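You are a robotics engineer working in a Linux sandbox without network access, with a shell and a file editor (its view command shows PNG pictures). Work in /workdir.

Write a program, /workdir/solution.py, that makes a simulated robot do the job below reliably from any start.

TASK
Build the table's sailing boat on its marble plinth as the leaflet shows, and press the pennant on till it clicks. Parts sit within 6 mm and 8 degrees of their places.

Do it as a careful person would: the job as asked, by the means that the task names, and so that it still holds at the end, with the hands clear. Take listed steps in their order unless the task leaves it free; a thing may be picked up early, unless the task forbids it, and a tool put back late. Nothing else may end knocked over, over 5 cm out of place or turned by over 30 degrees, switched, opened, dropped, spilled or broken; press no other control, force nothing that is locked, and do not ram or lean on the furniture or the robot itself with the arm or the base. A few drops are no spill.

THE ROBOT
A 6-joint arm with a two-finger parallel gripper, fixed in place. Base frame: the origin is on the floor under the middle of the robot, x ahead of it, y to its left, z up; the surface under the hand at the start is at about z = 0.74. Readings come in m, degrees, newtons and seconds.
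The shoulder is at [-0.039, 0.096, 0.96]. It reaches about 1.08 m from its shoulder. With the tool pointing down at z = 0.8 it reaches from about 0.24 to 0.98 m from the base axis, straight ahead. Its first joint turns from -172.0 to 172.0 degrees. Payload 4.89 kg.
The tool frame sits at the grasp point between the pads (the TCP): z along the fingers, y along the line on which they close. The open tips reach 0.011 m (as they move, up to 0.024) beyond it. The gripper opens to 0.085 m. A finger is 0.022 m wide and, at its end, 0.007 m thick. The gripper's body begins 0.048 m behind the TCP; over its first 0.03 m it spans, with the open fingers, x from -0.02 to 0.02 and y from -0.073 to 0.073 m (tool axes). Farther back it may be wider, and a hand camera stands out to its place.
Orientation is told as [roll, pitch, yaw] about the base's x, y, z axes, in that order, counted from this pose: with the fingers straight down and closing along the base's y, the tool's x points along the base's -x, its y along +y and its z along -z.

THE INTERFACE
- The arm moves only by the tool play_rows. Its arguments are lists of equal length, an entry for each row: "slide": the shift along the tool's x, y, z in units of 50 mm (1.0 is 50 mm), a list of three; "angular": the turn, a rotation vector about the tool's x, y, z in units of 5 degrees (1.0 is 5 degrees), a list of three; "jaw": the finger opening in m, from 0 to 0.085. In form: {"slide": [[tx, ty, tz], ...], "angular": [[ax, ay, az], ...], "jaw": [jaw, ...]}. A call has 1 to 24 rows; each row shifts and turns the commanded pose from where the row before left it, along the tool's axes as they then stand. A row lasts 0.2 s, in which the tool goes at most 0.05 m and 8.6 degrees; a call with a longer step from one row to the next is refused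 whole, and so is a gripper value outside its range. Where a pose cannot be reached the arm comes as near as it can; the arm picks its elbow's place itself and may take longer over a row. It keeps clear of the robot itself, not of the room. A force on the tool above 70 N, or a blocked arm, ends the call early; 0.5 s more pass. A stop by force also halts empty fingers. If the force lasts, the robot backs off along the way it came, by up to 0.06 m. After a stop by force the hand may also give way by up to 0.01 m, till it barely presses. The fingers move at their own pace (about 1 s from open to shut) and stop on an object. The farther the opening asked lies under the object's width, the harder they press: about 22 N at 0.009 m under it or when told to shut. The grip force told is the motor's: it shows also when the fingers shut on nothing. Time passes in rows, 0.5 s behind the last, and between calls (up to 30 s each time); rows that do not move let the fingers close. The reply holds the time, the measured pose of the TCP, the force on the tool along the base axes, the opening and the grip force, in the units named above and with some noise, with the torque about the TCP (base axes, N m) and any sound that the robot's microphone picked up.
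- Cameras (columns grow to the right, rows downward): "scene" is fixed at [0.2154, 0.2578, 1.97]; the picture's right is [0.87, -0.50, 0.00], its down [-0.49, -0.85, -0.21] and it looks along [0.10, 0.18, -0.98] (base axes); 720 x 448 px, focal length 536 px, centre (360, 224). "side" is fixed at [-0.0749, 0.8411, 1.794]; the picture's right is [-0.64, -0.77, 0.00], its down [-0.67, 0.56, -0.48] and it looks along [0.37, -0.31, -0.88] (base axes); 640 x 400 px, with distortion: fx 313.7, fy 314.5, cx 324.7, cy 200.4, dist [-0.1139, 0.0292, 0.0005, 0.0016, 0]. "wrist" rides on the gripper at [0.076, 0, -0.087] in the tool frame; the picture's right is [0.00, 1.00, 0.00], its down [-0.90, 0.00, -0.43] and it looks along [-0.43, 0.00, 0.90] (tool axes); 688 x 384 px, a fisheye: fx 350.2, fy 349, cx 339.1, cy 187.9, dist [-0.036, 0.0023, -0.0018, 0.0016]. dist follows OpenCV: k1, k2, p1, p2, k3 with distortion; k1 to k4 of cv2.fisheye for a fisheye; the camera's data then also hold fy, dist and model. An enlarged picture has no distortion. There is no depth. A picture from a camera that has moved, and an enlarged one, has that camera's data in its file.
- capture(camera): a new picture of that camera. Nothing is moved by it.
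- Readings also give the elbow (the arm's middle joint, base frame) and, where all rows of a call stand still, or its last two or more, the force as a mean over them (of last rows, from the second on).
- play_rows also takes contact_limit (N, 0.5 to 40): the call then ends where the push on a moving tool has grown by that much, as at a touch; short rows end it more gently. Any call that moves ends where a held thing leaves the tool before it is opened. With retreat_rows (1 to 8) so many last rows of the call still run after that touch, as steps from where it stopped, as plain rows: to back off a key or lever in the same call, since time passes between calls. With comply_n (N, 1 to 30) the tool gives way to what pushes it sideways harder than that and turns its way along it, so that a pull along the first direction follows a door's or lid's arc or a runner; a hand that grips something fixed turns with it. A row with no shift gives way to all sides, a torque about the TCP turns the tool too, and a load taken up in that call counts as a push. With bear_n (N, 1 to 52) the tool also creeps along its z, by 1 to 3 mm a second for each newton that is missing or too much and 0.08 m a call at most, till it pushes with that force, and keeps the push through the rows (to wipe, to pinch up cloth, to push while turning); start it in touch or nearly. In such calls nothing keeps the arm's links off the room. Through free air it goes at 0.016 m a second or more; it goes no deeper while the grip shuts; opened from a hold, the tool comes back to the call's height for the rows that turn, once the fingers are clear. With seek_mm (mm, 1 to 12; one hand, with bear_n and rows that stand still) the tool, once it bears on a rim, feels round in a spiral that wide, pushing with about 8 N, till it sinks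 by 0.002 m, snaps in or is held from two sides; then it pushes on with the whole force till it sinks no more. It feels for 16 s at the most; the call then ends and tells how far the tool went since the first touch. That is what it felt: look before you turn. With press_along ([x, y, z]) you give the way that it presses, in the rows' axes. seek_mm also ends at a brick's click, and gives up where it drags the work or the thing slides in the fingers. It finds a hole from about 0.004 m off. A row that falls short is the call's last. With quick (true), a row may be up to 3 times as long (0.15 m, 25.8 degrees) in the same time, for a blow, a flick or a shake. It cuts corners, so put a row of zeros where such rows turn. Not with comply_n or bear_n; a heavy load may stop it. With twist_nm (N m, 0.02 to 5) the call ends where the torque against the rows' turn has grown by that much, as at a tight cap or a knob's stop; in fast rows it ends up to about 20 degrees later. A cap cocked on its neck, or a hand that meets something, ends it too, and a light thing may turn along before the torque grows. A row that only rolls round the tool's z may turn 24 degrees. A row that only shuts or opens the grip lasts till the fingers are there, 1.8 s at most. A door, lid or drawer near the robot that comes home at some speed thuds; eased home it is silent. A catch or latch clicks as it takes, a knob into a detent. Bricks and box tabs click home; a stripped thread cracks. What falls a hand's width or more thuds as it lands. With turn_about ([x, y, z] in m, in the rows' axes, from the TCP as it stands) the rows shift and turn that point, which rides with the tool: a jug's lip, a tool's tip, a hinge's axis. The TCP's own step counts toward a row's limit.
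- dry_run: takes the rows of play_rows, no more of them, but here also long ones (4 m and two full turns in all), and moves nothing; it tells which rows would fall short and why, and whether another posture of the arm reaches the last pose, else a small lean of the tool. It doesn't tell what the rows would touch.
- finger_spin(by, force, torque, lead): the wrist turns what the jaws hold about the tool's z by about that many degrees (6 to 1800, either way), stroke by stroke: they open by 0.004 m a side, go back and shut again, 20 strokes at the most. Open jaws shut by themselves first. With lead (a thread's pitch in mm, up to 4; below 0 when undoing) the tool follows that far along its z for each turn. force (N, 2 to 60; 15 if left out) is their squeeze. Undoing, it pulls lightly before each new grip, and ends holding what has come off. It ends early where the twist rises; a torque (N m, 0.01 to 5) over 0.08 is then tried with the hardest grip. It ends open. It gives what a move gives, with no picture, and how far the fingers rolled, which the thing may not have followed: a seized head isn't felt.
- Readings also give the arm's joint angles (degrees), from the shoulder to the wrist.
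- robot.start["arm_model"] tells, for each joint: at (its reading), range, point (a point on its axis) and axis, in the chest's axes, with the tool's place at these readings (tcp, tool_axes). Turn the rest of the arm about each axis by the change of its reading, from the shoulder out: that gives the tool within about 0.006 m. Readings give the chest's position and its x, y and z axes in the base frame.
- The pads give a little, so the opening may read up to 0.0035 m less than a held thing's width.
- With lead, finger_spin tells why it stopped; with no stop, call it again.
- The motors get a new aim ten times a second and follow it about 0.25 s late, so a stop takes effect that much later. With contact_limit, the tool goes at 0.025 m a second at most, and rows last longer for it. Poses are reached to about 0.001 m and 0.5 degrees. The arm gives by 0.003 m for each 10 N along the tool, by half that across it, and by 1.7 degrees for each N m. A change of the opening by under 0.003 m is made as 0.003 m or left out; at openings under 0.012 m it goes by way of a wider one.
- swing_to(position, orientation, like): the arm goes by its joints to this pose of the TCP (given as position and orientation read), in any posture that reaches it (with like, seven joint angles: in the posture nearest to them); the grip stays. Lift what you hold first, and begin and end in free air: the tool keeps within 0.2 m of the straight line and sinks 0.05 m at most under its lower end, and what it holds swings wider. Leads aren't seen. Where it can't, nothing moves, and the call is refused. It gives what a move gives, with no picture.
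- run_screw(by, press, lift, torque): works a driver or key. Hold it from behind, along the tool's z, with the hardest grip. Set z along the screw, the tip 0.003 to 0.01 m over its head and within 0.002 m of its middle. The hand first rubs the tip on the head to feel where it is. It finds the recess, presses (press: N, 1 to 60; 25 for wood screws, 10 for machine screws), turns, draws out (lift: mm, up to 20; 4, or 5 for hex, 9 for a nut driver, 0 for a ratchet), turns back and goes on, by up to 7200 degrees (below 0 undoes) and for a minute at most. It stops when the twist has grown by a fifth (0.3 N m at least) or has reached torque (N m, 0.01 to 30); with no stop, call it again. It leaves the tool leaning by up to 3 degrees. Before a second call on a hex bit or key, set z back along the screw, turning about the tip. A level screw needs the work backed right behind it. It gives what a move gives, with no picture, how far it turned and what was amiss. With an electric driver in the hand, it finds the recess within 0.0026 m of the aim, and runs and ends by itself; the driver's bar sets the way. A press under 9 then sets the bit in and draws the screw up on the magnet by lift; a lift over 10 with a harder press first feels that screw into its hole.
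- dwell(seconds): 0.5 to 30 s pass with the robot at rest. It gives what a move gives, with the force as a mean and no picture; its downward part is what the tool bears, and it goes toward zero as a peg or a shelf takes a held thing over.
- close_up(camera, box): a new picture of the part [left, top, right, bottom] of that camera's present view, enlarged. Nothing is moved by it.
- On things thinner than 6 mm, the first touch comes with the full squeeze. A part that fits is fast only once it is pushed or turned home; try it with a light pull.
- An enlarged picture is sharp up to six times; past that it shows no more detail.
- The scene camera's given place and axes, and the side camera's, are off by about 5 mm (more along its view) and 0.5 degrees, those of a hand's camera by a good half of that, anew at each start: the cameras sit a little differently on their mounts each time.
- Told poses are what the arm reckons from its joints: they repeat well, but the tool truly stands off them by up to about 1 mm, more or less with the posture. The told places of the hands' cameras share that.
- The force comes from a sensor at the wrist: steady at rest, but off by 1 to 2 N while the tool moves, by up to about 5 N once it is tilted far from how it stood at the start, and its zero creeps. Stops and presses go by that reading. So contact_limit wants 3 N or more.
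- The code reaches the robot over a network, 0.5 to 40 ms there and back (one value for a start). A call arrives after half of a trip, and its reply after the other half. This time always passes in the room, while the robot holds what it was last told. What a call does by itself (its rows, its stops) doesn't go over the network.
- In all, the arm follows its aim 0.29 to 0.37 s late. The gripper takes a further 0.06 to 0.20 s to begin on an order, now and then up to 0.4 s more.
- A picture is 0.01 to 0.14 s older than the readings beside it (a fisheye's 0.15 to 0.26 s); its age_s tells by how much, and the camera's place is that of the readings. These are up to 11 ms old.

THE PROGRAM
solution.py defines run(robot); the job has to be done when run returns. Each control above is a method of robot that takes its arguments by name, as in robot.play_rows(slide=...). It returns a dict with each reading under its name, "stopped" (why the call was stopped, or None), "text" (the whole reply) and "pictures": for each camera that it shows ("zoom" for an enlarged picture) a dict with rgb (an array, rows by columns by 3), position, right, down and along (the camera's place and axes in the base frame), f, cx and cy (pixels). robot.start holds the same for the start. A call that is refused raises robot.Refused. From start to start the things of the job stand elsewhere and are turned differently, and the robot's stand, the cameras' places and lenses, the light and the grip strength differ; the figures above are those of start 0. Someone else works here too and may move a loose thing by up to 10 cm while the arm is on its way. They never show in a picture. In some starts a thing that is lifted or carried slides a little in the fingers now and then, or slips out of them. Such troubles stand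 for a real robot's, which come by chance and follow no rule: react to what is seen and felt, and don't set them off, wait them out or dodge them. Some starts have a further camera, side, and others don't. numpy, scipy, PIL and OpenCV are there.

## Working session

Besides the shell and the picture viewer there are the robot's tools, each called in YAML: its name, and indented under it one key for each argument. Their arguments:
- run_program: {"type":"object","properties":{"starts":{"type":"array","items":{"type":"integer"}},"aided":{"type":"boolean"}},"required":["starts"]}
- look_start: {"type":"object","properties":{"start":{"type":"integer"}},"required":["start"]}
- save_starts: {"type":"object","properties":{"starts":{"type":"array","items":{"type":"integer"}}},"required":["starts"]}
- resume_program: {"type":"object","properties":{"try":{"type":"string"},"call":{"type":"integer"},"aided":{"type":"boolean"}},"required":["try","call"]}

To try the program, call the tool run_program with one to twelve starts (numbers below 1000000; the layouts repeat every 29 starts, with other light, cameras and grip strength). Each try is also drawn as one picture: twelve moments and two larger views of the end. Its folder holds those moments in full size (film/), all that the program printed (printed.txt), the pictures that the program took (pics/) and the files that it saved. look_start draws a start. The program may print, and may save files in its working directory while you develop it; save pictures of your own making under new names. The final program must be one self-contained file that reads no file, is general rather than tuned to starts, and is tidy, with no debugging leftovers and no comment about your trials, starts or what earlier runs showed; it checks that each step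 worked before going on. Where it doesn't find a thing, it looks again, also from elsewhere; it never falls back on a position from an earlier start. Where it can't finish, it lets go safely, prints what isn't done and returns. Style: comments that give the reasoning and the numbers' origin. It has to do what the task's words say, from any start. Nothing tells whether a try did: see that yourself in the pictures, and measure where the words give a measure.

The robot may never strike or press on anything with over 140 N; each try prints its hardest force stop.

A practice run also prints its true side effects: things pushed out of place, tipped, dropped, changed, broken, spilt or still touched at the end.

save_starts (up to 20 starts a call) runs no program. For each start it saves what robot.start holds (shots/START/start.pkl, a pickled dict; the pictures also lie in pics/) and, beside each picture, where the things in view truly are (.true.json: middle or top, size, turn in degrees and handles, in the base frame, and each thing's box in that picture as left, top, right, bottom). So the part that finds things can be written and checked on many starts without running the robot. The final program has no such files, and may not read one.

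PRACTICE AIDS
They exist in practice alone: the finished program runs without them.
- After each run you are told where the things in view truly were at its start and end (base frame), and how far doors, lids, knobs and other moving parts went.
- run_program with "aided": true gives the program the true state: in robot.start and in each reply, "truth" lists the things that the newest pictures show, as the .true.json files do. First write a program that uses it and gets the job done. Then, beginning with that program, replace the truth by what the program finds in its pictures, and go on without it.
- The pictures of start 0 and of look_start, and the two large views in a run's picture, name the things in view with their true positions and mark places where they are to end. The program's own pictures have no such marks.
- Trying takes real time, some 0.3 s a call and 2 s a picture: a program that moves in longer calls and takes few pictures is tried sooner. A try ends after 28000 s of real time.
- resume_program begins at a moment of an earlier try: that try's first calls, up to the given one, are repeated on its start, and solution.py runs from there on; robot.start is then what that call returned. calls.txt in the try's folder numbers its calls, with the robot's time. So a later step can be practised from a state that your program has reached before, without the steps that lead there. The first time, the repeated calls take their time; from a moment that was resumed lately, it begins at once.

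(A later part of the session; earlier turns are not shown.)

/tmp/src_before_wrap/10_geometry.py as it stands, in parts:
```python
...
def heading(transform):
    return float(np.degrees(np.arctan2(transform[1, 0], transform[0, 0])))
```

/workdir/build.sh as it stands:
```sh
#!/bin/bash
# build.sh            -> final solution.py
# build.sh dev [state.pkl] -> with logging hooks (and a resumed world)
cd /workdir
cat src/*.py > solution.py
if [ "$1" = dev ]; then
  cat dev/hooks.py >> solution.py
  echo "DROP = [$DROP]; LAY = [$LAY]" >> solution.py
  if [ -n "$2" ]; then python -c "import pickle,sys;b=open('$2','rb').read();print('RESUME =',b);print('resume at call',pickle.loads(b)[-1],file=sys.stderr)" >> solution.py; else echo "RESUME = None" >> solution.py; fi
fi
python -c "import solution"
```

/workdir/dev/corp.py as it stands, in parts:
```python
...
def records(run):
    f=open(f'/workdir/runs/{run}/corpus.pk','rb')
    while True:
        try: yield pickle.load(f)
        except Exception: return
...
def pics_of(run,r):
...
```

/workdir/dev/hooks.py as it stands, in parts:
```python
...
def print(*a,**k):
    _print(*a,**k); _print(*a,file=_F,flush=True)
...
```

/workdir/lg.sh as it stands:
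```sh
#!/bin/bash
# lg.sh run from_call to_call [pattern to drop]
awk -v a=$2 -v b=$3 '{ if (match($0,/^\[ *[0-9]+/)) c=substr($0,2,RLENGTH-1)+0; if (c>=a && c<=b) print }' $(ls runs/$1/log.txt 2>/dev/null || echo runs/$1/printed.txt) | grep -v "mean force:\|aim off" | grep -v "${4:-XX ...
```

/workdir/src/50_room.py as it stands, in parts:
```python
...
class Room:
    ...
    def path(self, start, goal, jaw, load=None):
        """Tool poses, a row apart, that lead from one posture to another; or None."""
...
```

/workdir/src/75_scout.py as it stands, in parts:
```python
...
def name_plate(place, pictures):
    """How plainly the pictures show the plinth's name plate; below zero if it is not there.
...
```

```bash
cd /workdir; ./lg.sh 041_start98 408 450 presence | cut -c1-170 | head -60; echo ......; ./lg.sh 041_start98 1440 1660 presence | grep -av "q=0\.[0-3]" | cut -c1-170 | head -150
```

```text
[408   551]    fit#99 hull q=0.80 d=0.62 moved [-0.68 -0.46  0.42] [ 1.17 -0.47 -1.5 ] err [ 0.85 -1.5  -0.03]
[408   551]    fit#100 hull q=0.11 d=0.93 moved [-2.25 -0.18  5.61] [ 8.4   3.91 -7.2 ] err [ 1.61  1.37 10.44]
[408   551]    fit#101 hull q=0.04 d=0.96 moved [-0.47  2.54 -3.35] [-4.55  3.37  0.4 ] err [ 33.38 -50.58  24.22]
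[408   551]    fit#102 hull q=0.04 d=0.95 moved [1.15 1.61 1.76] [-5.36  0.96  0.52] err [25.67 -8.72 12.05]
[408   551]    fit#103 hull q=0.15 d=0.93 moved [ 2.56  0.9  -6.31] [-15.08  -2.51   5.28] err [ 10.73 -29.49  34.73]
[408   551]   identify -> True
[408   551]  refresh
[409   551]  pick hull
[409   551]   route
[409   551]   route -> None w 0.008 tcp [-28.   -20.43  16.71] z [-0.    0.98 -0.17] 1.1s
[413   566]   fit#104 hull q=0.63 d=0.55 moved [ 2.21 -0.46  0.48] [ 0.44  0.3  -0.43] err [-1.1   0.37  0.08]
[413   566]   grasp 0.008
[415   569]    . 8 5 [189.2 373.6 803.9] F [0.5, 0.3, -0.1] w 0.0205 
[416   571]    . 7 5 [190.4 374.3 792.7] F [0.3, 0.1, 0.0] w 0.0205 
[422   576]    feel [ 0.11 -0.7   0.07] [190.1 374.3 792.7] 0.0205
[424   578]   . 3  [191.  374.4 799.9] F [0.2, 0.3, -0.5] w 0.0 stopped in row 3: the held thing left the tool; the commanded pose is now the measured one
[426   581]   relocate hull
[426   581]    measure hull 0.008
[434   596]     fit#105 hull q=0.72 d=0.49 moved [-1.    0.17 -0.23] [ 0.63 -1.68 -0.8 ] err [ 0.44 -0.9  -0.25]
[434   596]    measure -> True
Trying again, as the fingers slipped off at the hull.
[434   596]  refresh
[435   596]  pick hull
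[435   596]   route
[435   596]   route -> None w 0.008 tcp [-28.   -20.43  16.71] z [-0.    0.98 -0.17] 0.6s
[439   602]   fit#106 hull q=0.82 d=0.21 moved [0.46 0.   0.14] [ 0.07  0.01 -0.04] err [ 0.01 -0.69 -0.26]
[439   602]   grasp 0.008
[442   606]    . 8 5 [191.8 374.  803.5] F [0.0, -0.2, -0.1] w 0.0205 
[443   608]    . 6 5 [192.2 373.9 791.7] F [0.1, -0.1, -0.3] w 0.0205 
[449   613]    feel [ 0.21  0.02 -0.52] [192.6 375.1 792. ] 0.0205
......
[1440  1869]  lower -> False
[1440  1869]  lay_down
[1442  1877]   . 24 3.5 [212.8 458.8 862.4] F [-0.2, 0.1, -2.3] w 0.0568 
[1443  1879]   . 24 3.5 [212.6 458.6 847.1] F [-0.2, 0.7, -0.6] w 0.0187 stopped in row 8: the held thing left the tool; the commanded pose is now the measured one
[1445  1883]   identify hull
[1452  1896]    fit#207 hull q=0.53 d=0.91 moved [ 7.62 -8.85 -1.9 ] [-2.54 -0.91 -9.6 ] err [ 42.28 -26.94   0.62]
[1452  1896]    fit#208 hull q=0.63 d=0.86 moved [ 7.62 11.04  8.42] [ -4.11 -11.54  17.82] err [ 4.67 -3.1  -0.39]
[1452  1896]   identify -> False
[1452  1896]  find hull
[1455  1905]   fit#211 hull q=0.44 d=0.52 moved [ 3.65  0.44 -4.7 ] [-0.03  1.12  0.08] err [-4.87 -3.83 -1.21]
[1455  1905]   fit#212 hull q=0.42 d=0.65 moved [-2.17 -0.29 -5.01] [ 0.03  1.08 -0.08] err [-4.15 -4.81 -1.21]
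[1455  1905]   identify hull
[1462  1923]    fit#219 hull q=0.48 d=0.92 moved [ 6.39 -4.78 -0.49] [-2.51 -0.6  -9.41] err [ 33.92 -21.83   0.04]
[1462  1923]    fit#220 hull q=0.90 d=0.32 moved [  6.36   0.89 -10.13] [ -4.34 -11.93  18.55] err [ 1.17 -0.75 -0.32]
[1462  1923]   identify -> True
[1462  1923]  refresh
[1463  1923]  pick hull
[1463  1923]   route
[1463  1923]   route -> plinth w 0.008 tcp [-28.     4.93  28.54] z [ 0.   -0.5  -0.87] 0.1s
[1467  1937]   fit#224 hull q=0.74 d=0.31 moved [ 0.77 -0.67  0.39] [-0.25  0.17 -0.15] err [ 0.88  0.14 -0.9 ]
[1467  1937]   grasp 0.008
[1469  1940]    . 8 5 [277.7 529.4 795.6] F [-1.9, -0.2, -0.3] w 0.0195 
[1470  1942]    . 7 5 [274.3 522.9 786.9] F [-1.9, -0.1, -0.3] w 0.0195 
[1476  1947]    feel [-2.06  0.05 -0.31] [274.1 522.8 786.9] 0.0195
[1479  1951]   feel [-1.36 -0.42 -2.32] [274.1 522.5 795.1] 0.008
[1481  1953]   feel [-1.36 -0.86 -2.45] [274.  522.4 807.1] 0.008
[1481  1953]  take_aim 0.35
[1484  1958]  take_aim -> False
[1484  1958]  study
[1497  1992]  study -> False
[1497  1992]  lay_down
[1499  2008]   . 24 3.5 [214.3 502.6 831.5] F [-0.8, -0.9, -0.8] w 0.0075 
[1500  2012]   . 24 3.5 [214.4 502.7 798.1] F [-1.3, -0.9, -1.0] w 0.008 TOUCH 20
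[1502  2016]   identify hull
[1510  2034]    fit#343 hull q=0.72 d=0.79 moved [-14.49  -8.41  -6.06] [-5.78  1.6   7.74] err [-2.1  -1.14  0.62]
[1510  2034]    fit#344 hull q=0.79 d=0.56 moved [  0.82 -13.04 -17.27] [16.02  1.65 -4.49] err [ 0.15 -0.18  0.79]
[1510  2034]   identify -> True
[1510  2034]  refresh
[1511  2034]  pick hull
[1511  2034]   route
[1511  2034]   route -> plinth w 0.008 tcp [-28.     4.93  28.54] z [ 0.   -0.5  -0.87] 0.1s
[1515  2045]   fit#348 hull q=0.73 d=0.33 moved [ 0.33 -1.28  1.  ] [-0.08  0.12  0.12] err [-0.67  0.94 -0.14]
[1515  2045]   grasp 0.008
[1517  2048]    . 8 5 [205.2 524.5 796.7] F [-0.5, 0.1, 0.5] w 0.0205 
[1518  2050]    . 7 5 [209.  517.4 787.8] F [-1.7, -0.2, 0.7] w 0.0205 
[1524  2055]    feel [-0.81 -0.96  0.13] [209.8 517.5 787.7] 0.0205
[1527  2059]   feel [-0.83 -0.57 -1.31] [209.5 518.7 795.8] 0.008
[1529  2062]   feel [-0.85 -0.83 -1.88] [209.5 517.9 808. ] 0.008
[1529  2062]  take_aim 0.35
[1530  2064]   . 18  [249.8 606.9 895.5] F [-0.3, 0.4, -1.1] w 0.0 stopped in row 10: the held thing left the tool; the commanded pose is now the measured one
Trying again, as the hull has slipped out of the fingers.
[1530  2064]  find hull
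[1534  2071]   identify hull
[1540  2086]    fit#357 hull q=0.85 d=0.29 moved [-5.75 -3.46 -0.2 ] [16.2   3.55 -0.1 ] err [ 1.41 -1.21  0.39]
[1540  2086]   identify -> True
[1540  2086]  refresh
[1541  2086]  pick hull
[1541  2086]   route
[1541  2086]   route -> plinth w 0.008 tcp [-28.    -4.93  28.54] z [-0.    0.5  -0.87] 0.1s
[1546  2102]   fit#362 hull q=0.76 d=0.27 moved [0.76 0.29 0.89] [ 0.22 -0.03  0.01] err [ 0.49 -2.02  0.33]
[1546  2102]   grasp 0.008
[1549  2106]    . 8 5 [222.7 471.7 796.9] F [0.1, 2.3, -1.1] w 0.02 
[1550  2108]    . 6 5 [223.3 479.2 788.2] F [-0.4, 1.7, -1.5] w 0.02 
[1556  2113]    feel [ 0.01  2.65 -1.01] [223.7 479.1 788.1] 0.02
[1557  2114]   grasp -> the grip failed
[1559  2117]   relocate hull
[1559  2117]    measure hull 0.008
[1567  2132]    measure -> False
[1567  2132]    identify hull
[1573  2140]     fit#370 hull q=0.84 d=0.38 moved [ 2.78  5.06 -2.75] [16.26 -1.49  0.84] err [ 0.76 -0.46 -0.58]
[1573  2140]     fit#371 hull q=0.82 d=0.51 moved [-11.15   8.68  -8.14] [-27.36   5.08   4.49] err [ 0.38 -0.4  -0.6 ]
[1573  2140]    identify -> True
Trying again, as the grip failed at the hull.
[1573  2140]  refresh
[1574  2140]  pick hull
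[1574  2140]   route
[1574  2140]   route -> plinth w 0.008 tcp [-28.    -4.93  28.54] z [-0.    0.5  -0.87] 0.1s
[1578  2151]   fit#374 hull q=0.94 d=0.02 moved [ 1.32 -0.46  1.14] [ 0.12 -0.16 -0.16] err [-0.69 -1.3   0.17]
[1578  2151]   grasp 0.008
[1580  2154]    . 8 5 [228.8 483.2 796.3] F [-0.4, 2.9, -1.1] w 0.0205 
[1581  2156]    . 6 5 [229.2 491.6 787.6] F [0.3, 2.7, -0.7] w 0.0205 
[1587  2161]    feel [-0.32  2.83 -1.19] [230.2 491.5 787.5] 0.0205
[1590  2164]   feel [-0.6   2.81 -3.57] [230.4 491.9 795.3] 0.008
[1592  2166]   feel [ 0.    2.72 -3.68] [229.6 492.3 807.6] 0.008
[1592  2166]  take_aim 0.35
[1593  2168]   . 15  [230.3 492.2 898.9] F [0.2, 1.1, -0.5] w 0.0 stopped in row 5: the held thing left the tool; the commanded pose is now the measured one
Trying again, as the hull has slipped out of the fingers.
[1593  2168]  find hull
[1597  2175]   fit#375 hull q=0.84 d=0.11 moved [-6.57  1.03  0.  ] [ 0.   -0.    0.16] err [-0.06 -0.5   0.  ]
[1597  2175]   fit#376 hull q=0.51 d=0.70 moved [ 2.31 -2.47  0.  ] [-0.   -0.    0.56] err [32.95  3.    0.  ]
[1597  2175]   identify hull
[1600  2183]    fit#378 hull q=0.96 d=0.03 moved [-0.48 -0.42 -0.15] [ 0.17  0.03 -0.16] err [ 0.38 -0.08 -0.15]
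[1600  2183]   identify -> True
[1600  2183]  refresh
[1601  2183]  pick hull
[1601  2183]   route
[1601  2183]   route -> plinth w 0.058 tcp [-0.    0.   -3.08] z [ 0.  0. -1.] 0.0s
[1605  2192]   fit#383 hull q=0.95 d=0.00 moved [0.64 0.06 0.28] [-0.03  0.08  0.03] err [-0.23 -0.2   0.12]
[1605  2192]   grasp 0.058
[1607  2195]    . 8 5 [208.2 532.4 795.5] F [-0.3, -0.1, -0.4] w 0.07 
[1608  2196]    . 6 5 [208.1 532.1 783.6] F [-0.1, 0.1, -0.4] w 0.07 
[1614  2201]    feel [-0.31  0.57 -0.74] [208.3 531.1 782.5] 0.07
[1617  2206]   feel [ 0.24  0.18 -3.47] [208.  531.8 790.5] 0.0573
[1619  2208]   feel [-0.41  0.57 -3.12] [207.9 531.8 802.7] 0.0573
[1619  2208]  take_aim 0.35
[1622  2210]   fit#384 hull q=0.92 d=0.00 moved [0.84 0.61 0.68] [-0.56 -0.4   0.04] err [ 0.36 -0.65  0.16]
[1622  2210]   fit#385 plinth q=0.91 d=0.17 moved [ 0.99 -1.17  0.7 ] [0.02 0.01 0.07] err [ 0.31 -0.42  0.19]
[1622  2210]  take_aim -> True
[1622  2210]  lower
[1623  2212]   enter 0.016 -0.004
[1626  2216]    . 23 4 [221.7 651.  828.4] F [0.0, -0.5, -3.0] w 0.0573 TOUCH 7
[1627  2218]    . 20 7 [223.  651.1 824.8] F [3.1, -1.3, -0.7] w 0.0573 TOUCH 8
[1634  2226]    . 24 4 [220.1 650.7 826.8] F [0.2, 0.5, -3.1] w 0.0573 TOUCH 8
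[1635  2227]    . 19 7 [220.9 650.8 825.8] F [0.5, 0.5, -2.7] w 0.0573 TOUCH 5
[1639  2232]    . 24 4 [221.6 649.5 825.2] F [-0.3, -0.2, -2.4] w 0.0573 TOUCH 10
[1640  2234]    . 17 7 [222.  649.4 824.3] F [1.2, 0.0, -3.0] w 0.0573 TOUCH 6
[1640  2234]   enter -> False
[1641  2236]  lower -> False
[1641  2236]  study
[1645  2242]   fit#386 hull q=0.89 d=0.45 moved [ 0.44 -0.62  0.65] [ 0.08 -4.75 -0.18] err [-0.92  0.41 -0.51]
[1645  2242]   fit#387 hull q=0.90 d=0.41 moved [ 0.46 -1.14  0.68] [ 0.69 -4.73 -0.32] err [-0.91  0.39 -0.4 ]
[1645  2242]   fit#388 hull q=0.89 d=0.46 moved [ 0.5  -0.62  8.64] [ 0.06 -4.75 -0.19] err [-0.91  0.41 -0.51]
[1645  2242]   fit#389 hull q=0.91 d=0.37 moved [ 8.41 -0.63  3.61] [ 0.07 -4.75 -0.18] err [-0.9   0.47 -0.51]
[1645  2242]  study -> True
[1645  2242]  take_aim 0.6
[1648  2247]   fit#390 hull q=0.76 d=0.45 moved [-0.53  0.53  0.11] [-0.59 -1.97 -0.27] err [-1.77  0.17  0.42]
[1648  2247]   fit#391 hull q=0.71 d=0.70 moved [-0.32  1.12  0.56] [-1.7  -1.58  0.02] err [-1.86  0.49  0.87]
[1648  2247]   fit#392 plinth q=0.77 d=0.33 moved [ 1.66  0.25 -0.49] [-0.01  0.02 -0.1 ] err [-0.36 -0.61 -0.29]
[1648  2247]  take_aim -> True
[1648  2247]  lower
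[1649  2249]   enter 0.016 -0.004
[1655  2255]    . 24 4 [220.  651.2 824.9] F [0.6, 1.6, -2.5] w 0.0573 TOUCH 9
[1656  2257]    . 18 7 [221.3 650.7 823.5] F [2.4, 0.9, -2.1] w 0.0573 TOUCH 6
```

```bash
cd /workdir; ./build.sh dev; cd dev; cat > pl.py <<'EOF'
from corp import *
for run in sorted(os.path.basename(r) for p in ('040_*','041_*') for r in glob.glob('/workdir/runs/'+p)):
    rs=[r for r in islice(records(run),30) if r['name']=='plinth' and len(r['pics'])==4]
    pics=pics_of(run,rs[0]); t=rs[0]['truth']
    rs.sort(key=lambda r:-np.cos(np.radians(heading(r['new'])-t['yaw'])))
    print(run, [round(float(name_plate(r['new'],pics)),2) for r in rs], end='; ')
EOF
PYTHONPATH=.:$PYTHONPATH python pl.py; df -h /workdir | tail -1
```

```text
040_start68 [0.31, -0.09]; 040_start69 [0.35, -0.1]; 040_start70 [0.34, -0.1]; 040_start71 [0.09, -0.09]; 040_start72 [0.23, -0.1]; 040_start73 [0.28, -0.09]; 040_start74 [0.28, -0.09]; 040_start75 [0.33, -0.09]; 040_start76 [0.29, -0.09]; 040_start77 [0.32, -0.09]; 040_start87 [0.34, -0.09]; 040_start88 [0.31, -0.1]; 041_start69 [0.35, -0.09]; 041_start77 [0.33, -0.09]; 041_start89 [0.32, -0.09]; 041_start90 [0.34, -0.09]; 041_start91 [0.3, -0.1]; 041_start92 [0.3, -0.09]; 041_start93 [0.37, 0.0]; 041_start94 [0.32, -0.09]; 041_start95 [0.24, -0.09]; 041_start96 [0.32, -0.09]; 041_start97 [0.34, -0.09]; 041_start98 [0.36, -0.1]; /dev/vda        252G  7.8G   74G  10% /
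```

run_program:
  starts: [98,99,100,101,102,103,104,105,106,116,117,118]
  aided: true

```text
start 98: the program ran to its end; ended at 758 s after 483 calls; force stops 0; side effects: none; picture: runs/042_start98/film.png
truly, at the start (base frame, m): boat hull middle [0.272, 0.76, 0.771], turned 4.0 degrees; blue cabin middle [0.772, 0.579, 0.75], turned -73.0 degrees; red lifebuoy middle [0.073, 0.641, 0.745], turned 155.0 degrees; steering wheel middle [0.062, 0.817, 0.748], turned 64.0 degrees; boat rudder middle [0.435, 0.69, 0.761], turned -7.0 degrees; blue mizzen sail middle [-0.038, 0.563, 0.816], turned 18.0 degrees; orange jib sail middle [0.589, 0.635, 0.83], turned -5.0 degrees; white main sail middle [-0.079, 0.623, 0.846], turned 18.0 degrees; red pennant middle [0.617, 0.562, 0.781], turned -5.0 degrees; marble plinth middle [0.25, 0.655, 0.763], turned 0.0 degrees; fittings block middle [0.577, 0.601, 0.76], turned -5.0 degrees
truly, at the end (base frame, m): boat hull middle [0.261, 0.654, 0.801], turned 0.0 degrees; blue cabin middle [0.254, 0.655, 0.826], turned 0.0 degrees; red lifebuoy middle [0.332, 0.655, 0.822], turned 0.0 degrees; steering wheel middle [0.19, 0.654, 0.825], turned 0.0 degrees; boat rudder middle [0.096, 0.655, 0.81], turned 0.0 degrees; blue mizzen sail middle [0.129, 0.655, 0.861], turned 0.0 degrees; orange jib sail middle [0.341, 0.653, 0.876], turned 0.0 degrees; white main sail middle [0.226, 0.655, 0.892], turned 0.0 degrees; red pennant middle [0.252, 0.655, 0.991], turned 0.0 degrees; sail block middle [-0.077, 0.587, 0.755], turned 18.0 degrees
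The boat is built, and its pennant has clicked.

start 99: the program ran to its end; ended at 885 s after 552 calls; force stops 0; side effects: none; picture: runs/042_start99/film.png
truly, at the start (base frame, m): boat hull middle [0.666, 0.569, 0.771], turned 142.0 degrees; blue cabin middle [0.875, -0.001, 0.75], turned 39.0 degrees; red lifebuoy middle [0.322, 0.781, 0.745], turned 133.0 degrees; steering wheel middle [0.39, 0.717, 0.748], turned -1.0 degrees; boat rudder middle [0.621, 0.217, 0.761], turned 130.0 degrees; blue mizzen sail middle [0.328, 0.508, 0.816], turned -54.0 degrees; orange jib sail middle [0.832, 0.323, 0.83], turned -15.0 degrees; white main sail middle [0.373, 0.566, 0.846], turned -54.0 degrees; red pennant middle [0.846, 0.246, 0.781], turned -15.0 degrees; sail block middle [0.339, 0.553, 0.755], turned -54.0 degrees; marble plinth middle [0.569, 0.428, 0.763], turned -45.0 degrees
truly, at the end (base frame, m): boat hull middle [0.576, 0.421, 0.801], turned -45.0 degrees; blue cabin middle [0.571, 0.426, 0.826], turned -45.0 degrees; red lifebuoy middle [0.626, 0.371, 0.822], turned 135.0 degrees; steering wheel middle [0.526, 0.471, 0.825], turned -45.0 degrees; boat rudder middle [0.46, 0.537, 0.81], turned -45.0 degrees; blue mizzen sail middle [0.483, 0.514, 0.861], turned -45.0 degrees; orange jib sail middle [0.632, 0.363, 0.876], turned -45.0 degrees; white main sail middle [0.551, 0.445, 0.892], turned -45.0 degrees; red pennant middle [0.569, 0.426, 0.991], turned -43.0 degrees
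The boat is built, and its pennant has clicked.

start 100: the program ran to its end; ended at 808 s after 512 calls; force stops 0; side effects: none; picture: runs/042_start100/film.png
truly, at the start (base frame, m): boat hull middle [0.591, 0.212, 0.771], turned 87.0 degrees; blue cabin middle [0.542, -0.244, 0.75], turned 168.0 degrees; red lifebuoy middle [0.801, 0.338, 0.745], turned 53.0 degrees; steering wheel middle [0.797, 0.566, 0.748], turned 14.0 degrees; boat rudder middle [0.871, 0.08, 0.746], turned -16.0 degrees; blue mizzen sail middle [0.603, 0.468, 0.816], turned -81.0 degrees; orange jib sail middle [0.694, -0.114, 0.83], turned -84.0 degrees; white main sail middle [0.669, 0.499, 0.846], turned -81.0 degrees; red pennant middle [0.628, -0.155, 0.781], turned -84.0 degrees; fittings block middle [0.659, -0.109, 0.76], turned -84.0 degrees
truly, at the end (base frame, m): boat hull middle [0.705, 0.19, 0.801], turned -90.0 degrees; blue cabin middle [0.705, 0.197, 0.826], turned -90.0 degrees; red lifebuoy middle [0.705, 0.119, 0.822], turned -179.0 degrees; steering wheel middle [0.705, 0.26, 0.825], turned -91.0 degrees; boat rudder middle [0.704, 0.354, 0.81], turned -90.0 degrees; blue mizzen sail middle [0.705, 0.321, 0.861], turned -90.0 degrees; orange jib sail middle [0.705, 0.109, 0.876], turned -90.0 degrees; white main sail middle [0.705, 0.225, 0.892], turned -90.0 degrees; red pennant middle [0.706, 0.199, 0.991], turned -90.0 degrees
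The boat is built, and its pennant has clicked.

start 101: the program ran to its end; ended at 837 s after 534 calls; force stops 0; side effects: none; picture: runs/042_start101/film.png
truly, at the start (base frame, m): boat hull middle [0.34, 0.442, 0.771], turned -51.0 degrees; blue cabin middle [0.717, 0.485, 0.75], turned 20.0 degrees; red lifebuoy middle [0.184, 0.734, 0.745], turned -19.0 degrees; steering wheel middle [0.11, 0.706, 0.748], turned -73.0 degrees; boat rudder middle [0.603, 0.529, 0.746], turned 54.0 degrees; blue mizzen sail middle [0.299, 0.8, 0.816], turned -33.0 degrees; orange jib sail middle [0.688, 0.377, 0.83], turned -44.0 degrees; white main sail middle [0.319, 0.869, 0.846], turned -33.0 degrees; red pennant middle [0.664, 0.303, 0.781], turned -44.0 degrees; marble plinth middle [0.428, 0.569, 0.763], turned -45.0 degrees
truly, at the end (base frame, m): boat hull middle [0.434, 0.562, 0.801], turned -45.0 degrees; blue cabin middle [0.429, 0.567, 0.826], turned -45.0 degrees; red lifebuoy middle [0.483, 0.513, 0.822], turned -45.0 degrees; steering wheel middle [0.384, 0.612, 0.825], turned -45.0 degrees; boat rudder middle [0.318, 0.678, 0.81], turned -45.0 degrees; blue mizzen sail middle [0.341, 0.655, 0.861], turned -45.0 degrees; orange jib sail middle [0.491, 0.505, 0.876], turned -45.0 degrees; white main sail middle [0.41, 0.587, 0.892], turned -45.0 degrees; red pennant middle [0.429, 0.569, 0.991], turned -45.0 degrees
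Trying again, as the hull was not as it had been seen.
The boat is built, and its pennant has clicked.

start 102: the program ran to its end; ended at 757 s after 494 calls; force stops 0; side effects: none; picture: runs/042_start102/film.png
truly, at the start (base frame, m): boat hull middle [0.336, 0.804, 0.771], turned -42.0 degrees; blue cabin middle [0.682, 0.417, 0.75], turned 71.0 degrees; red lifebuoy middle [0.12, 0.641, 0.745], turned -80.0 degrees; steering wheel middle [0.072, 0.604, 0.748], turned 129.0 degrees; boat rudder middle [0.548, 0.219, 0.746], turned 179.0 degrees; blue mizzen sail middle [0.095, 0.797, 0.816], turned -35.0 degrees; orange jib sail middle [0.574, 0.51, 0.83], turned -39.0 degrees; white main sail middle [0.119, 0.866, 0.846], turned -35.0 degrees; red pennant middle [0.557, 0.434, 0.781], turned -39.0 degrees; fittings block middle [0.546, 0.488, 0.76], turned -39.0 degrees; marble plinth middle [0.286, 0.64, 0.763], turned -45.0 degrees
truly, at the end (base frame, m): boat hull middle [0.293, 0.633, 0.801], turned -45.0 degrees; blue cabin middle [0.288, 0.638, 0.826], turned -46.0 degrees; red lifebuoy middle [0.343, 0.583, 0.822], turned -135.0 degrees; steering wheel middle [0.243, 0.682, 0.825], turned -45.0 degrees; boat rudder middle [0.177, 0.749, 0.81], turned -45.0 degrees; blue mizzen sail middle [0.201, 0.726, 0.861], turned -45.0 degrees; orange jib sail middle [0.349, 0.575, 0.876], turned -45.0 degrees; white main sail middle [0.269, 0.658, 0.892], turned -45.0 degrees; red pennant middle [0.288, 0.64, 0.991], turned -45.0 degrees
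The boat is built, and its pennant has clicked.

start 103: the program ran to its end; ended at 782 s after 511 calls; force stops 0; side effects: none; picture: runs/042_start103/film.png
truly, at the start (base frame, m): boat hull middle [0.678, -0.548, 0.771], turned -141.0 degrees; blue cabin middle [0.442, -0.639, 0.75], turned -92.0 degrees; red lifebuoy middle [0.589, -0.133, 0.745], turned 62.0 degrees; steering wheel middle [0.617, -0.204, 0.748], turned 34.0 degrees; boat rudder middle [0.508, -0.536, 0.746], turned 81.0 degrees; blue mizzen sail middle [0.86, -0.204, 0.816], turned -118.0 degrees; orange jib sail middle [0.369, -0.506, 0.83], turned -127.0 degrees; white main sail middle [0.931, -0.219, 0.846], turned -118.0 degrees; red pennant middle [0.293, -0.491, 0.781], turned -127.0 degrees; fittings block middle [0.347, -0.478, 0.76], turned -127.0 degrees; marble plinth middle [0.64, -0.357, 0.763], turned -135.0 degrees
truly, at the end (base frame, m): boat hull middle [0.633, -0.364, 0.801], turned -135.0 degrees; blue cabin middle [0.638, -0.359, 0.826], turned -135.0 degrees; red lifebuoy middle [0.583, -0.412, 0.822], turned -135.0 degrees; steering wheel middle [0.683, -0.314, 0.825], turned -135.0 degrees; boat rudder middle [0.75, -0.249, 0.81], turned -135.0 degrees; blue mizzen sail middle [0.727, -0.272, 0.861], turned -135.0 degrees; orange jib sail middle [0.576, -0.42, 0.876], turned -135.0 degrees; white main sail middle [0.658, -0.34, 0.892], turned -135.0 degrees; red pennant middle [0.639, -0.358, 0.991], turned -136.0 degrees; fittings block middle [0.347, -0.478, 0.76], turned -127.0 degrees
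The boat is built, and its pennant has clicked.

start 104: the program ran to its end; ended at 872 s after 546 calls; force stops 0; side effects: none; picture: runs/042_start104/film.png
truly, at the start (base frame, m): boat hull middle [0.715, 0.504, 0.771], turned 147.0 degrees; blue cabin middle [0.733, 0.128, 0.75], turned 90.0 degrees; red lifebuoy middle [0.14, 0.95, 0.745], turned -60.0 degrees; steering wheel middle [0.215, 0.864, 0.748], turned 82.0 degrees; boat rudder middle [0.82, 0.238, 0.746], turned -40.0 degrees; blue mizzen sail middle [0.261, 0.628, 0.816], turned -14.0 degrees; orange jib sail middle [0.657, 0.297, 0.83], turned -71.0 degrees; white main sail middle [0.259, 0.701, 0.846], turned -14.0 degrees; red pennant middle [0.602, 0.241, 0.781], turned -71.0 degrees; marble plinth middle [0.463, 0.534, 0.763], turned -45.0 degrees; sail block middle [0.242, 0.669, 0.755], turned -14.0 degrees; fittings block middle [0.621, 0.293, 0.76], turned -71.0 degrees
truly, at the end (base frame, m): boat hull middle [0.47, 0.526, 0.801], turned -45.0 degrees; blue cabin middle [0.465, 0.531, 0.826], turned -45.0 degrees; red lifebuoy middle [0.521, 0.476, 0.822], turned 135.0 degrees; steering wheel middle [0.42, 0.576, 0.825], turned -45.0 degrees; boat rudder middle [0.354, 0.642, 0.81], turned -45.0 degrees; blue mizzen sail middle [0.377, 0.619, 0.861], turned -45.0 degrees; orange jib sail middle [0.527, 0.469, 0.876], turned -45.0 degrees; white main sail middle [0.446, 0.551, 0.892], turned -45.0 degrees; red pennant middle [0.464, 0.532, 0.991], turned -45.0 degrees
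Trying again, as the wheel has slipped out of the fingers.
The boat is built, and its pennant has clicked.

start 105: the program ran to its end; ended at 718 s after 456 calls; force stops 0; side effects: none; picture: runs/042_start105/film.png
truly, at the start (base frame, m): boat hull middle [0.454, 0.776, 0.771], turned 145.0 degrees; blue cabin middle [0.839, 0.268, 0.75], turned -60.0 degrees; red lifebuoy middle [0.314, 0.548, 0.745], turned -128.0 degrees; steering wheel middle [0.124, 0.687, 0.748], turned -67.0 degrees; boat rudder middle [0.33, 0.456, 0.746], turned -46.0 degrees; blue mizzen sail middle [0.233, 0.726, 0.816], turned -46.0 degrees; orange jib sail middle [0.722, 0.458, 0.83], turned -35.0 degrees; white main sail middle [0.27, 0.789, 0.846], turned -46.0 degrees; red pennant middle [0.71, 0.382, 0.781], turned -35.0 degrees; sail block middle [0.239, 0.771, 0.755], turned -46.0 degrees; marble plinth middle [0.463, 0.534, 0.763], turned -45.0 degrees
truly, at the end (base frame, m): boat hull middle [0.47, 0.527, 0.801], turned -45.0 degrees; blue cabin middle [0.465, 0.532, 0.826], turned -46.0 degrees; red lifebuoy middle [0.519, 0.477, 0.822], turned 134.0 degrees; steering wheel middle [0.42, 0.577, 0.825], turned -45.0 degrees; boat rudder middle [0.355, 0.644, 0.81], turned -45.0 degrees; blue mizzen sail middle [0.378, 0.621, 0.861], turned -45.0 degrees; orange jib sail middle [0.526, 0.469, 0.876], turned -45.0 degrees; white main sail middle [0.445, 0.552, 0.892], turned -45.0 degrees; red pennant middle [0.463, 0.533, 0.991], turned -45.0 degrees
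The boat is built, and its pennant has clicked.

start 106: the program ran to its end; ended at 740 s after 467 calls; force stops 0; side effects: none; picture: runs/042_start106/film.png
truly, at the start (base frame, m): boat hull middle [0.487, 0.682, 0.771], turned -49.0 degrees; blue cabin middle [0.773, 0.444, 0.75], turned -77.0 degrees; red lifebuoy middle [0.278, 0.901, 0.745], turned 9.0 degrees; steering wheel middle [0.277, 0.487, 0.748], turned -126.0 degrees; boat rudder middle [0.399, 0.298, 0.746], turned -87.0 degrees; blue mizzen sail middle [0.15, 0.621, 0.816], turned -74.0 degrees; orange jib sail middle [0.622, 0.252, 0.83], turned -26.0 degrees; white main sail middle [0.212, 0.66, 0.846], turned -74.0 degrees; red pennant middle [0.622, 0.175, 0.781], turned -26.0 degrees; sail block middle [0.176, 0.659, 0.755], turned -74.0 degrees
truly, at the end (base frame, m): boat hull middle [0.435, 0.491, 0.801], turned -45.0 degrees; blue cabin middle [0.43, 0.496, 0.826], turned -45.0 degrees; red lifebuoy middle [0.484, 0.442, 0.822], turned -45.0 degrees; steering wheel middle [0.384, 0.541, 0.825], turned -45.0 degrees; boat rudder middle [0.318, 0.607, 0.81], turned -45.0 degrees; blue mizzen sail middle [0.341, 0.584, 0.861], turned -45.0 degrees; orange jib sail middle [0.492, 0.435, 0.876], turned -45.0 degrees; white main sail middle [0.41, 0.516, 0.892], turned -45.0 degrees; red pennant middle [0.429, 0.497, 0.991], turned -45.0 degrees
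The boat is built, and its pennant has clicked.

start 116: the program ran to its end; ended at 865 s after 526 calls; force stops 0; side effects: none; picture: runs/042_start116/film.png
truly, at the start (base frame, m): boat hull middle [0.327, 0.724, 0.771], turned 126.0 degrees; blue cabin middle [0.787, 0.045, 0.75], turned -19.0 degrees; red lifebuoy middle [0.023, 0.821, 0.745], turned -62.0 degrees; steering wheel middle [0.055, 0.67, 0.748], turned 14.0 degrees; boat rudder middle [0.67, 0.378, 0.746], turned -53.0 degrees; blue mizzen sail middle [0.242, 0.52, 0.816], turned -34.0 degrees; orange jib sail middle [0.656, 0.205, 0.83], turned -33.0 degrees; white main sail middle [0.265, 0.589, 0.846], turned -34.0 degrees; red pennant middle [0.647, 0.128, 0.781], turned -33.0 degrees; sail block middle [0.238, 0.565, 0.755], turned -34.0 degrees
truly, at the end (base frame, m): boat hull middle [0.435, 0.42, 0.801], turned -45.0 degrees; blue cabin middle [0.43, 0.425, 0.826], turned -45.0 degrees; red lifebuoy middle [0.483, 0.371, 0.822], turned 45.0 degrees; steering wheel middle [0.386, 0.471, 0.825], turned -45.0 degrees; boat rudder middle [0.32, 0.537, 0.81], turned -45.0 degrees; blue mizzen sail middle [0.343, 0.514, 0.861], turned -45.0 degrees; orange jib sail middle [0.491, 0.363, 0.876], turned -45.0 degrees; white main sail middle [0.411, 0.446, 0.892], turned -45.0 degrees; red pennant middle [0.431, 0.428, 0.991], turned -46.0 degrees
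Trying again, as the main sail was not as it had been seen.
The boat is built, and its pennant has clicked.

start 117: the program ran to its end; ended at 979 s after 427 calls; force stops 0; side effects: none; picture: runs/042_start117/film.png
truly, at the start (base frame, m): boat hull middle [0.595, 0.483, 0.771], turned -43.0 degrees; blue cabin middle [0.818, 0.195, 0.75], turned -177.0 degrees; red lifebuoy middle [0.307, 0.844, 0.745], turned 47.0 degrees; steering wheel middle [0.354, 0.399, 0.748], turned 8.0 degrees; boat rudder middle [0.636, 0.54, 0.746], turned -39.0 degrees; blue mizzen sail middle [0.359, 0.635, 0.816], turned -32.0 degrees; orange jib sail middle [0.666, 0.212, 0.83], turned -53.0 degrees; white main sail middle [0.379, 0.706, 0.846], turned -32.0 degrees; red pennant middle [0.63, 0.143, 0.781], turned -53.0 degrees; sail block middle [0.353, 0.681, 0.755], turned -32.0 degrees
truly, at the end (base frame, m): boat hull middle [0.073, 0.465, 0.767], turned 62.0 degrees; blue cabin middle [0.818, 0.195, 0.75], turned -177.0 degrees; red lifebuoy middle [0.307, 0.844, 0.745], turned 47.0 degrees; steering wheel middle [0.354, 0.399, 0.748], turned 8.0 degrees; boat rudder middle [0.636, 0.54, 0.746], turned -39.0 degrees; blue mizzen sail middle [0.359, 0.635, 0.816], turned -32.0 degrees; orange jib sail middle [0.666, 0.212, 0.83], turned -53.0 degrees; white main sail middle [0.379, 0.706, 0.846], turned -32.0 degrees; red pennant middle [0.63, 0.143, 0.781], turned -53.0 degrees
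Trying again, as the hull has slipped out of the fingers.
Trying again, as the hull has slipped out of the fingers.
Trying again, as no hold reached the hull where it lay.
Not done, as the hull is nowhere to be seen. Not in place: hull, cabin, lifebuoy, wheel, rudder, mizzen, jib, main sail, pennant.

start 118: the program ran to its end; ended at 818 s after 500 calls; force stops 0; side effects: none; picture: runs/042_start118/film.png
truly, at the start (base frame, m): boat hull middle [0.504, 0.626, 0.771], turned 142.0 degrees; blue cabin middle [0.855, 0.225, 0.75], turned -46.0 degrees; red lifebuoy middle [0.095, 0.646, 0.745], turned 3.0 degrees; steering wheel middle [0.0, 0.766, 0.748], turned -171.0 degrees; boat rudder middle [0.392, 0.204, 0.746], turned 153.0 degrees; blue mizzen sail middle [0.204, 0.7, 0.816], turned -48.0 degrees; orange jib sail middle [0.653, 0.332, 0.83], turned -41.0 degrees; white main sail middle [0.242, 0.762, 0.846], turned -48.0 degrees; red pennant middle [0.633, 0.257, 0.781], turned -41.0 degrees; marble plinth middle [0.428, 0.499, 0.763], turned -45.0 degrees; sail block middle [0.21, 0.746, 0.755], turned -48.0 degrees
truly, at the end (base frame, m): boat hull middle [0.434, 0.491, 0.801], turned -45.0 degrees; blue cabin middle [0.429, 0.497, 0.826], turned -45.0 degrees; red lifebuoy middle [0.483, 0.443, 0.822], turned 135.0 degrees; steering wheel middle [0.384, 0.541, 0.825], turned -45.0 degrees; boat rudder middle [0.318, 0.607, 0.81], turned -45.0 degrees; blue mizzen sail middle [0.341, 0.584, 0.861], turned -45.0 degrees; orange jib sail middle [0.492, 0.435, 0.876], turned -45.0 degrees; white main sail middle [0.41, 0.516, 0.892], turned -45.0 degrees; red pennant middle [0.428, 0.498, 0.991], turned -45.0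 degrees
The boat is built, and its pennant has clicked.
```

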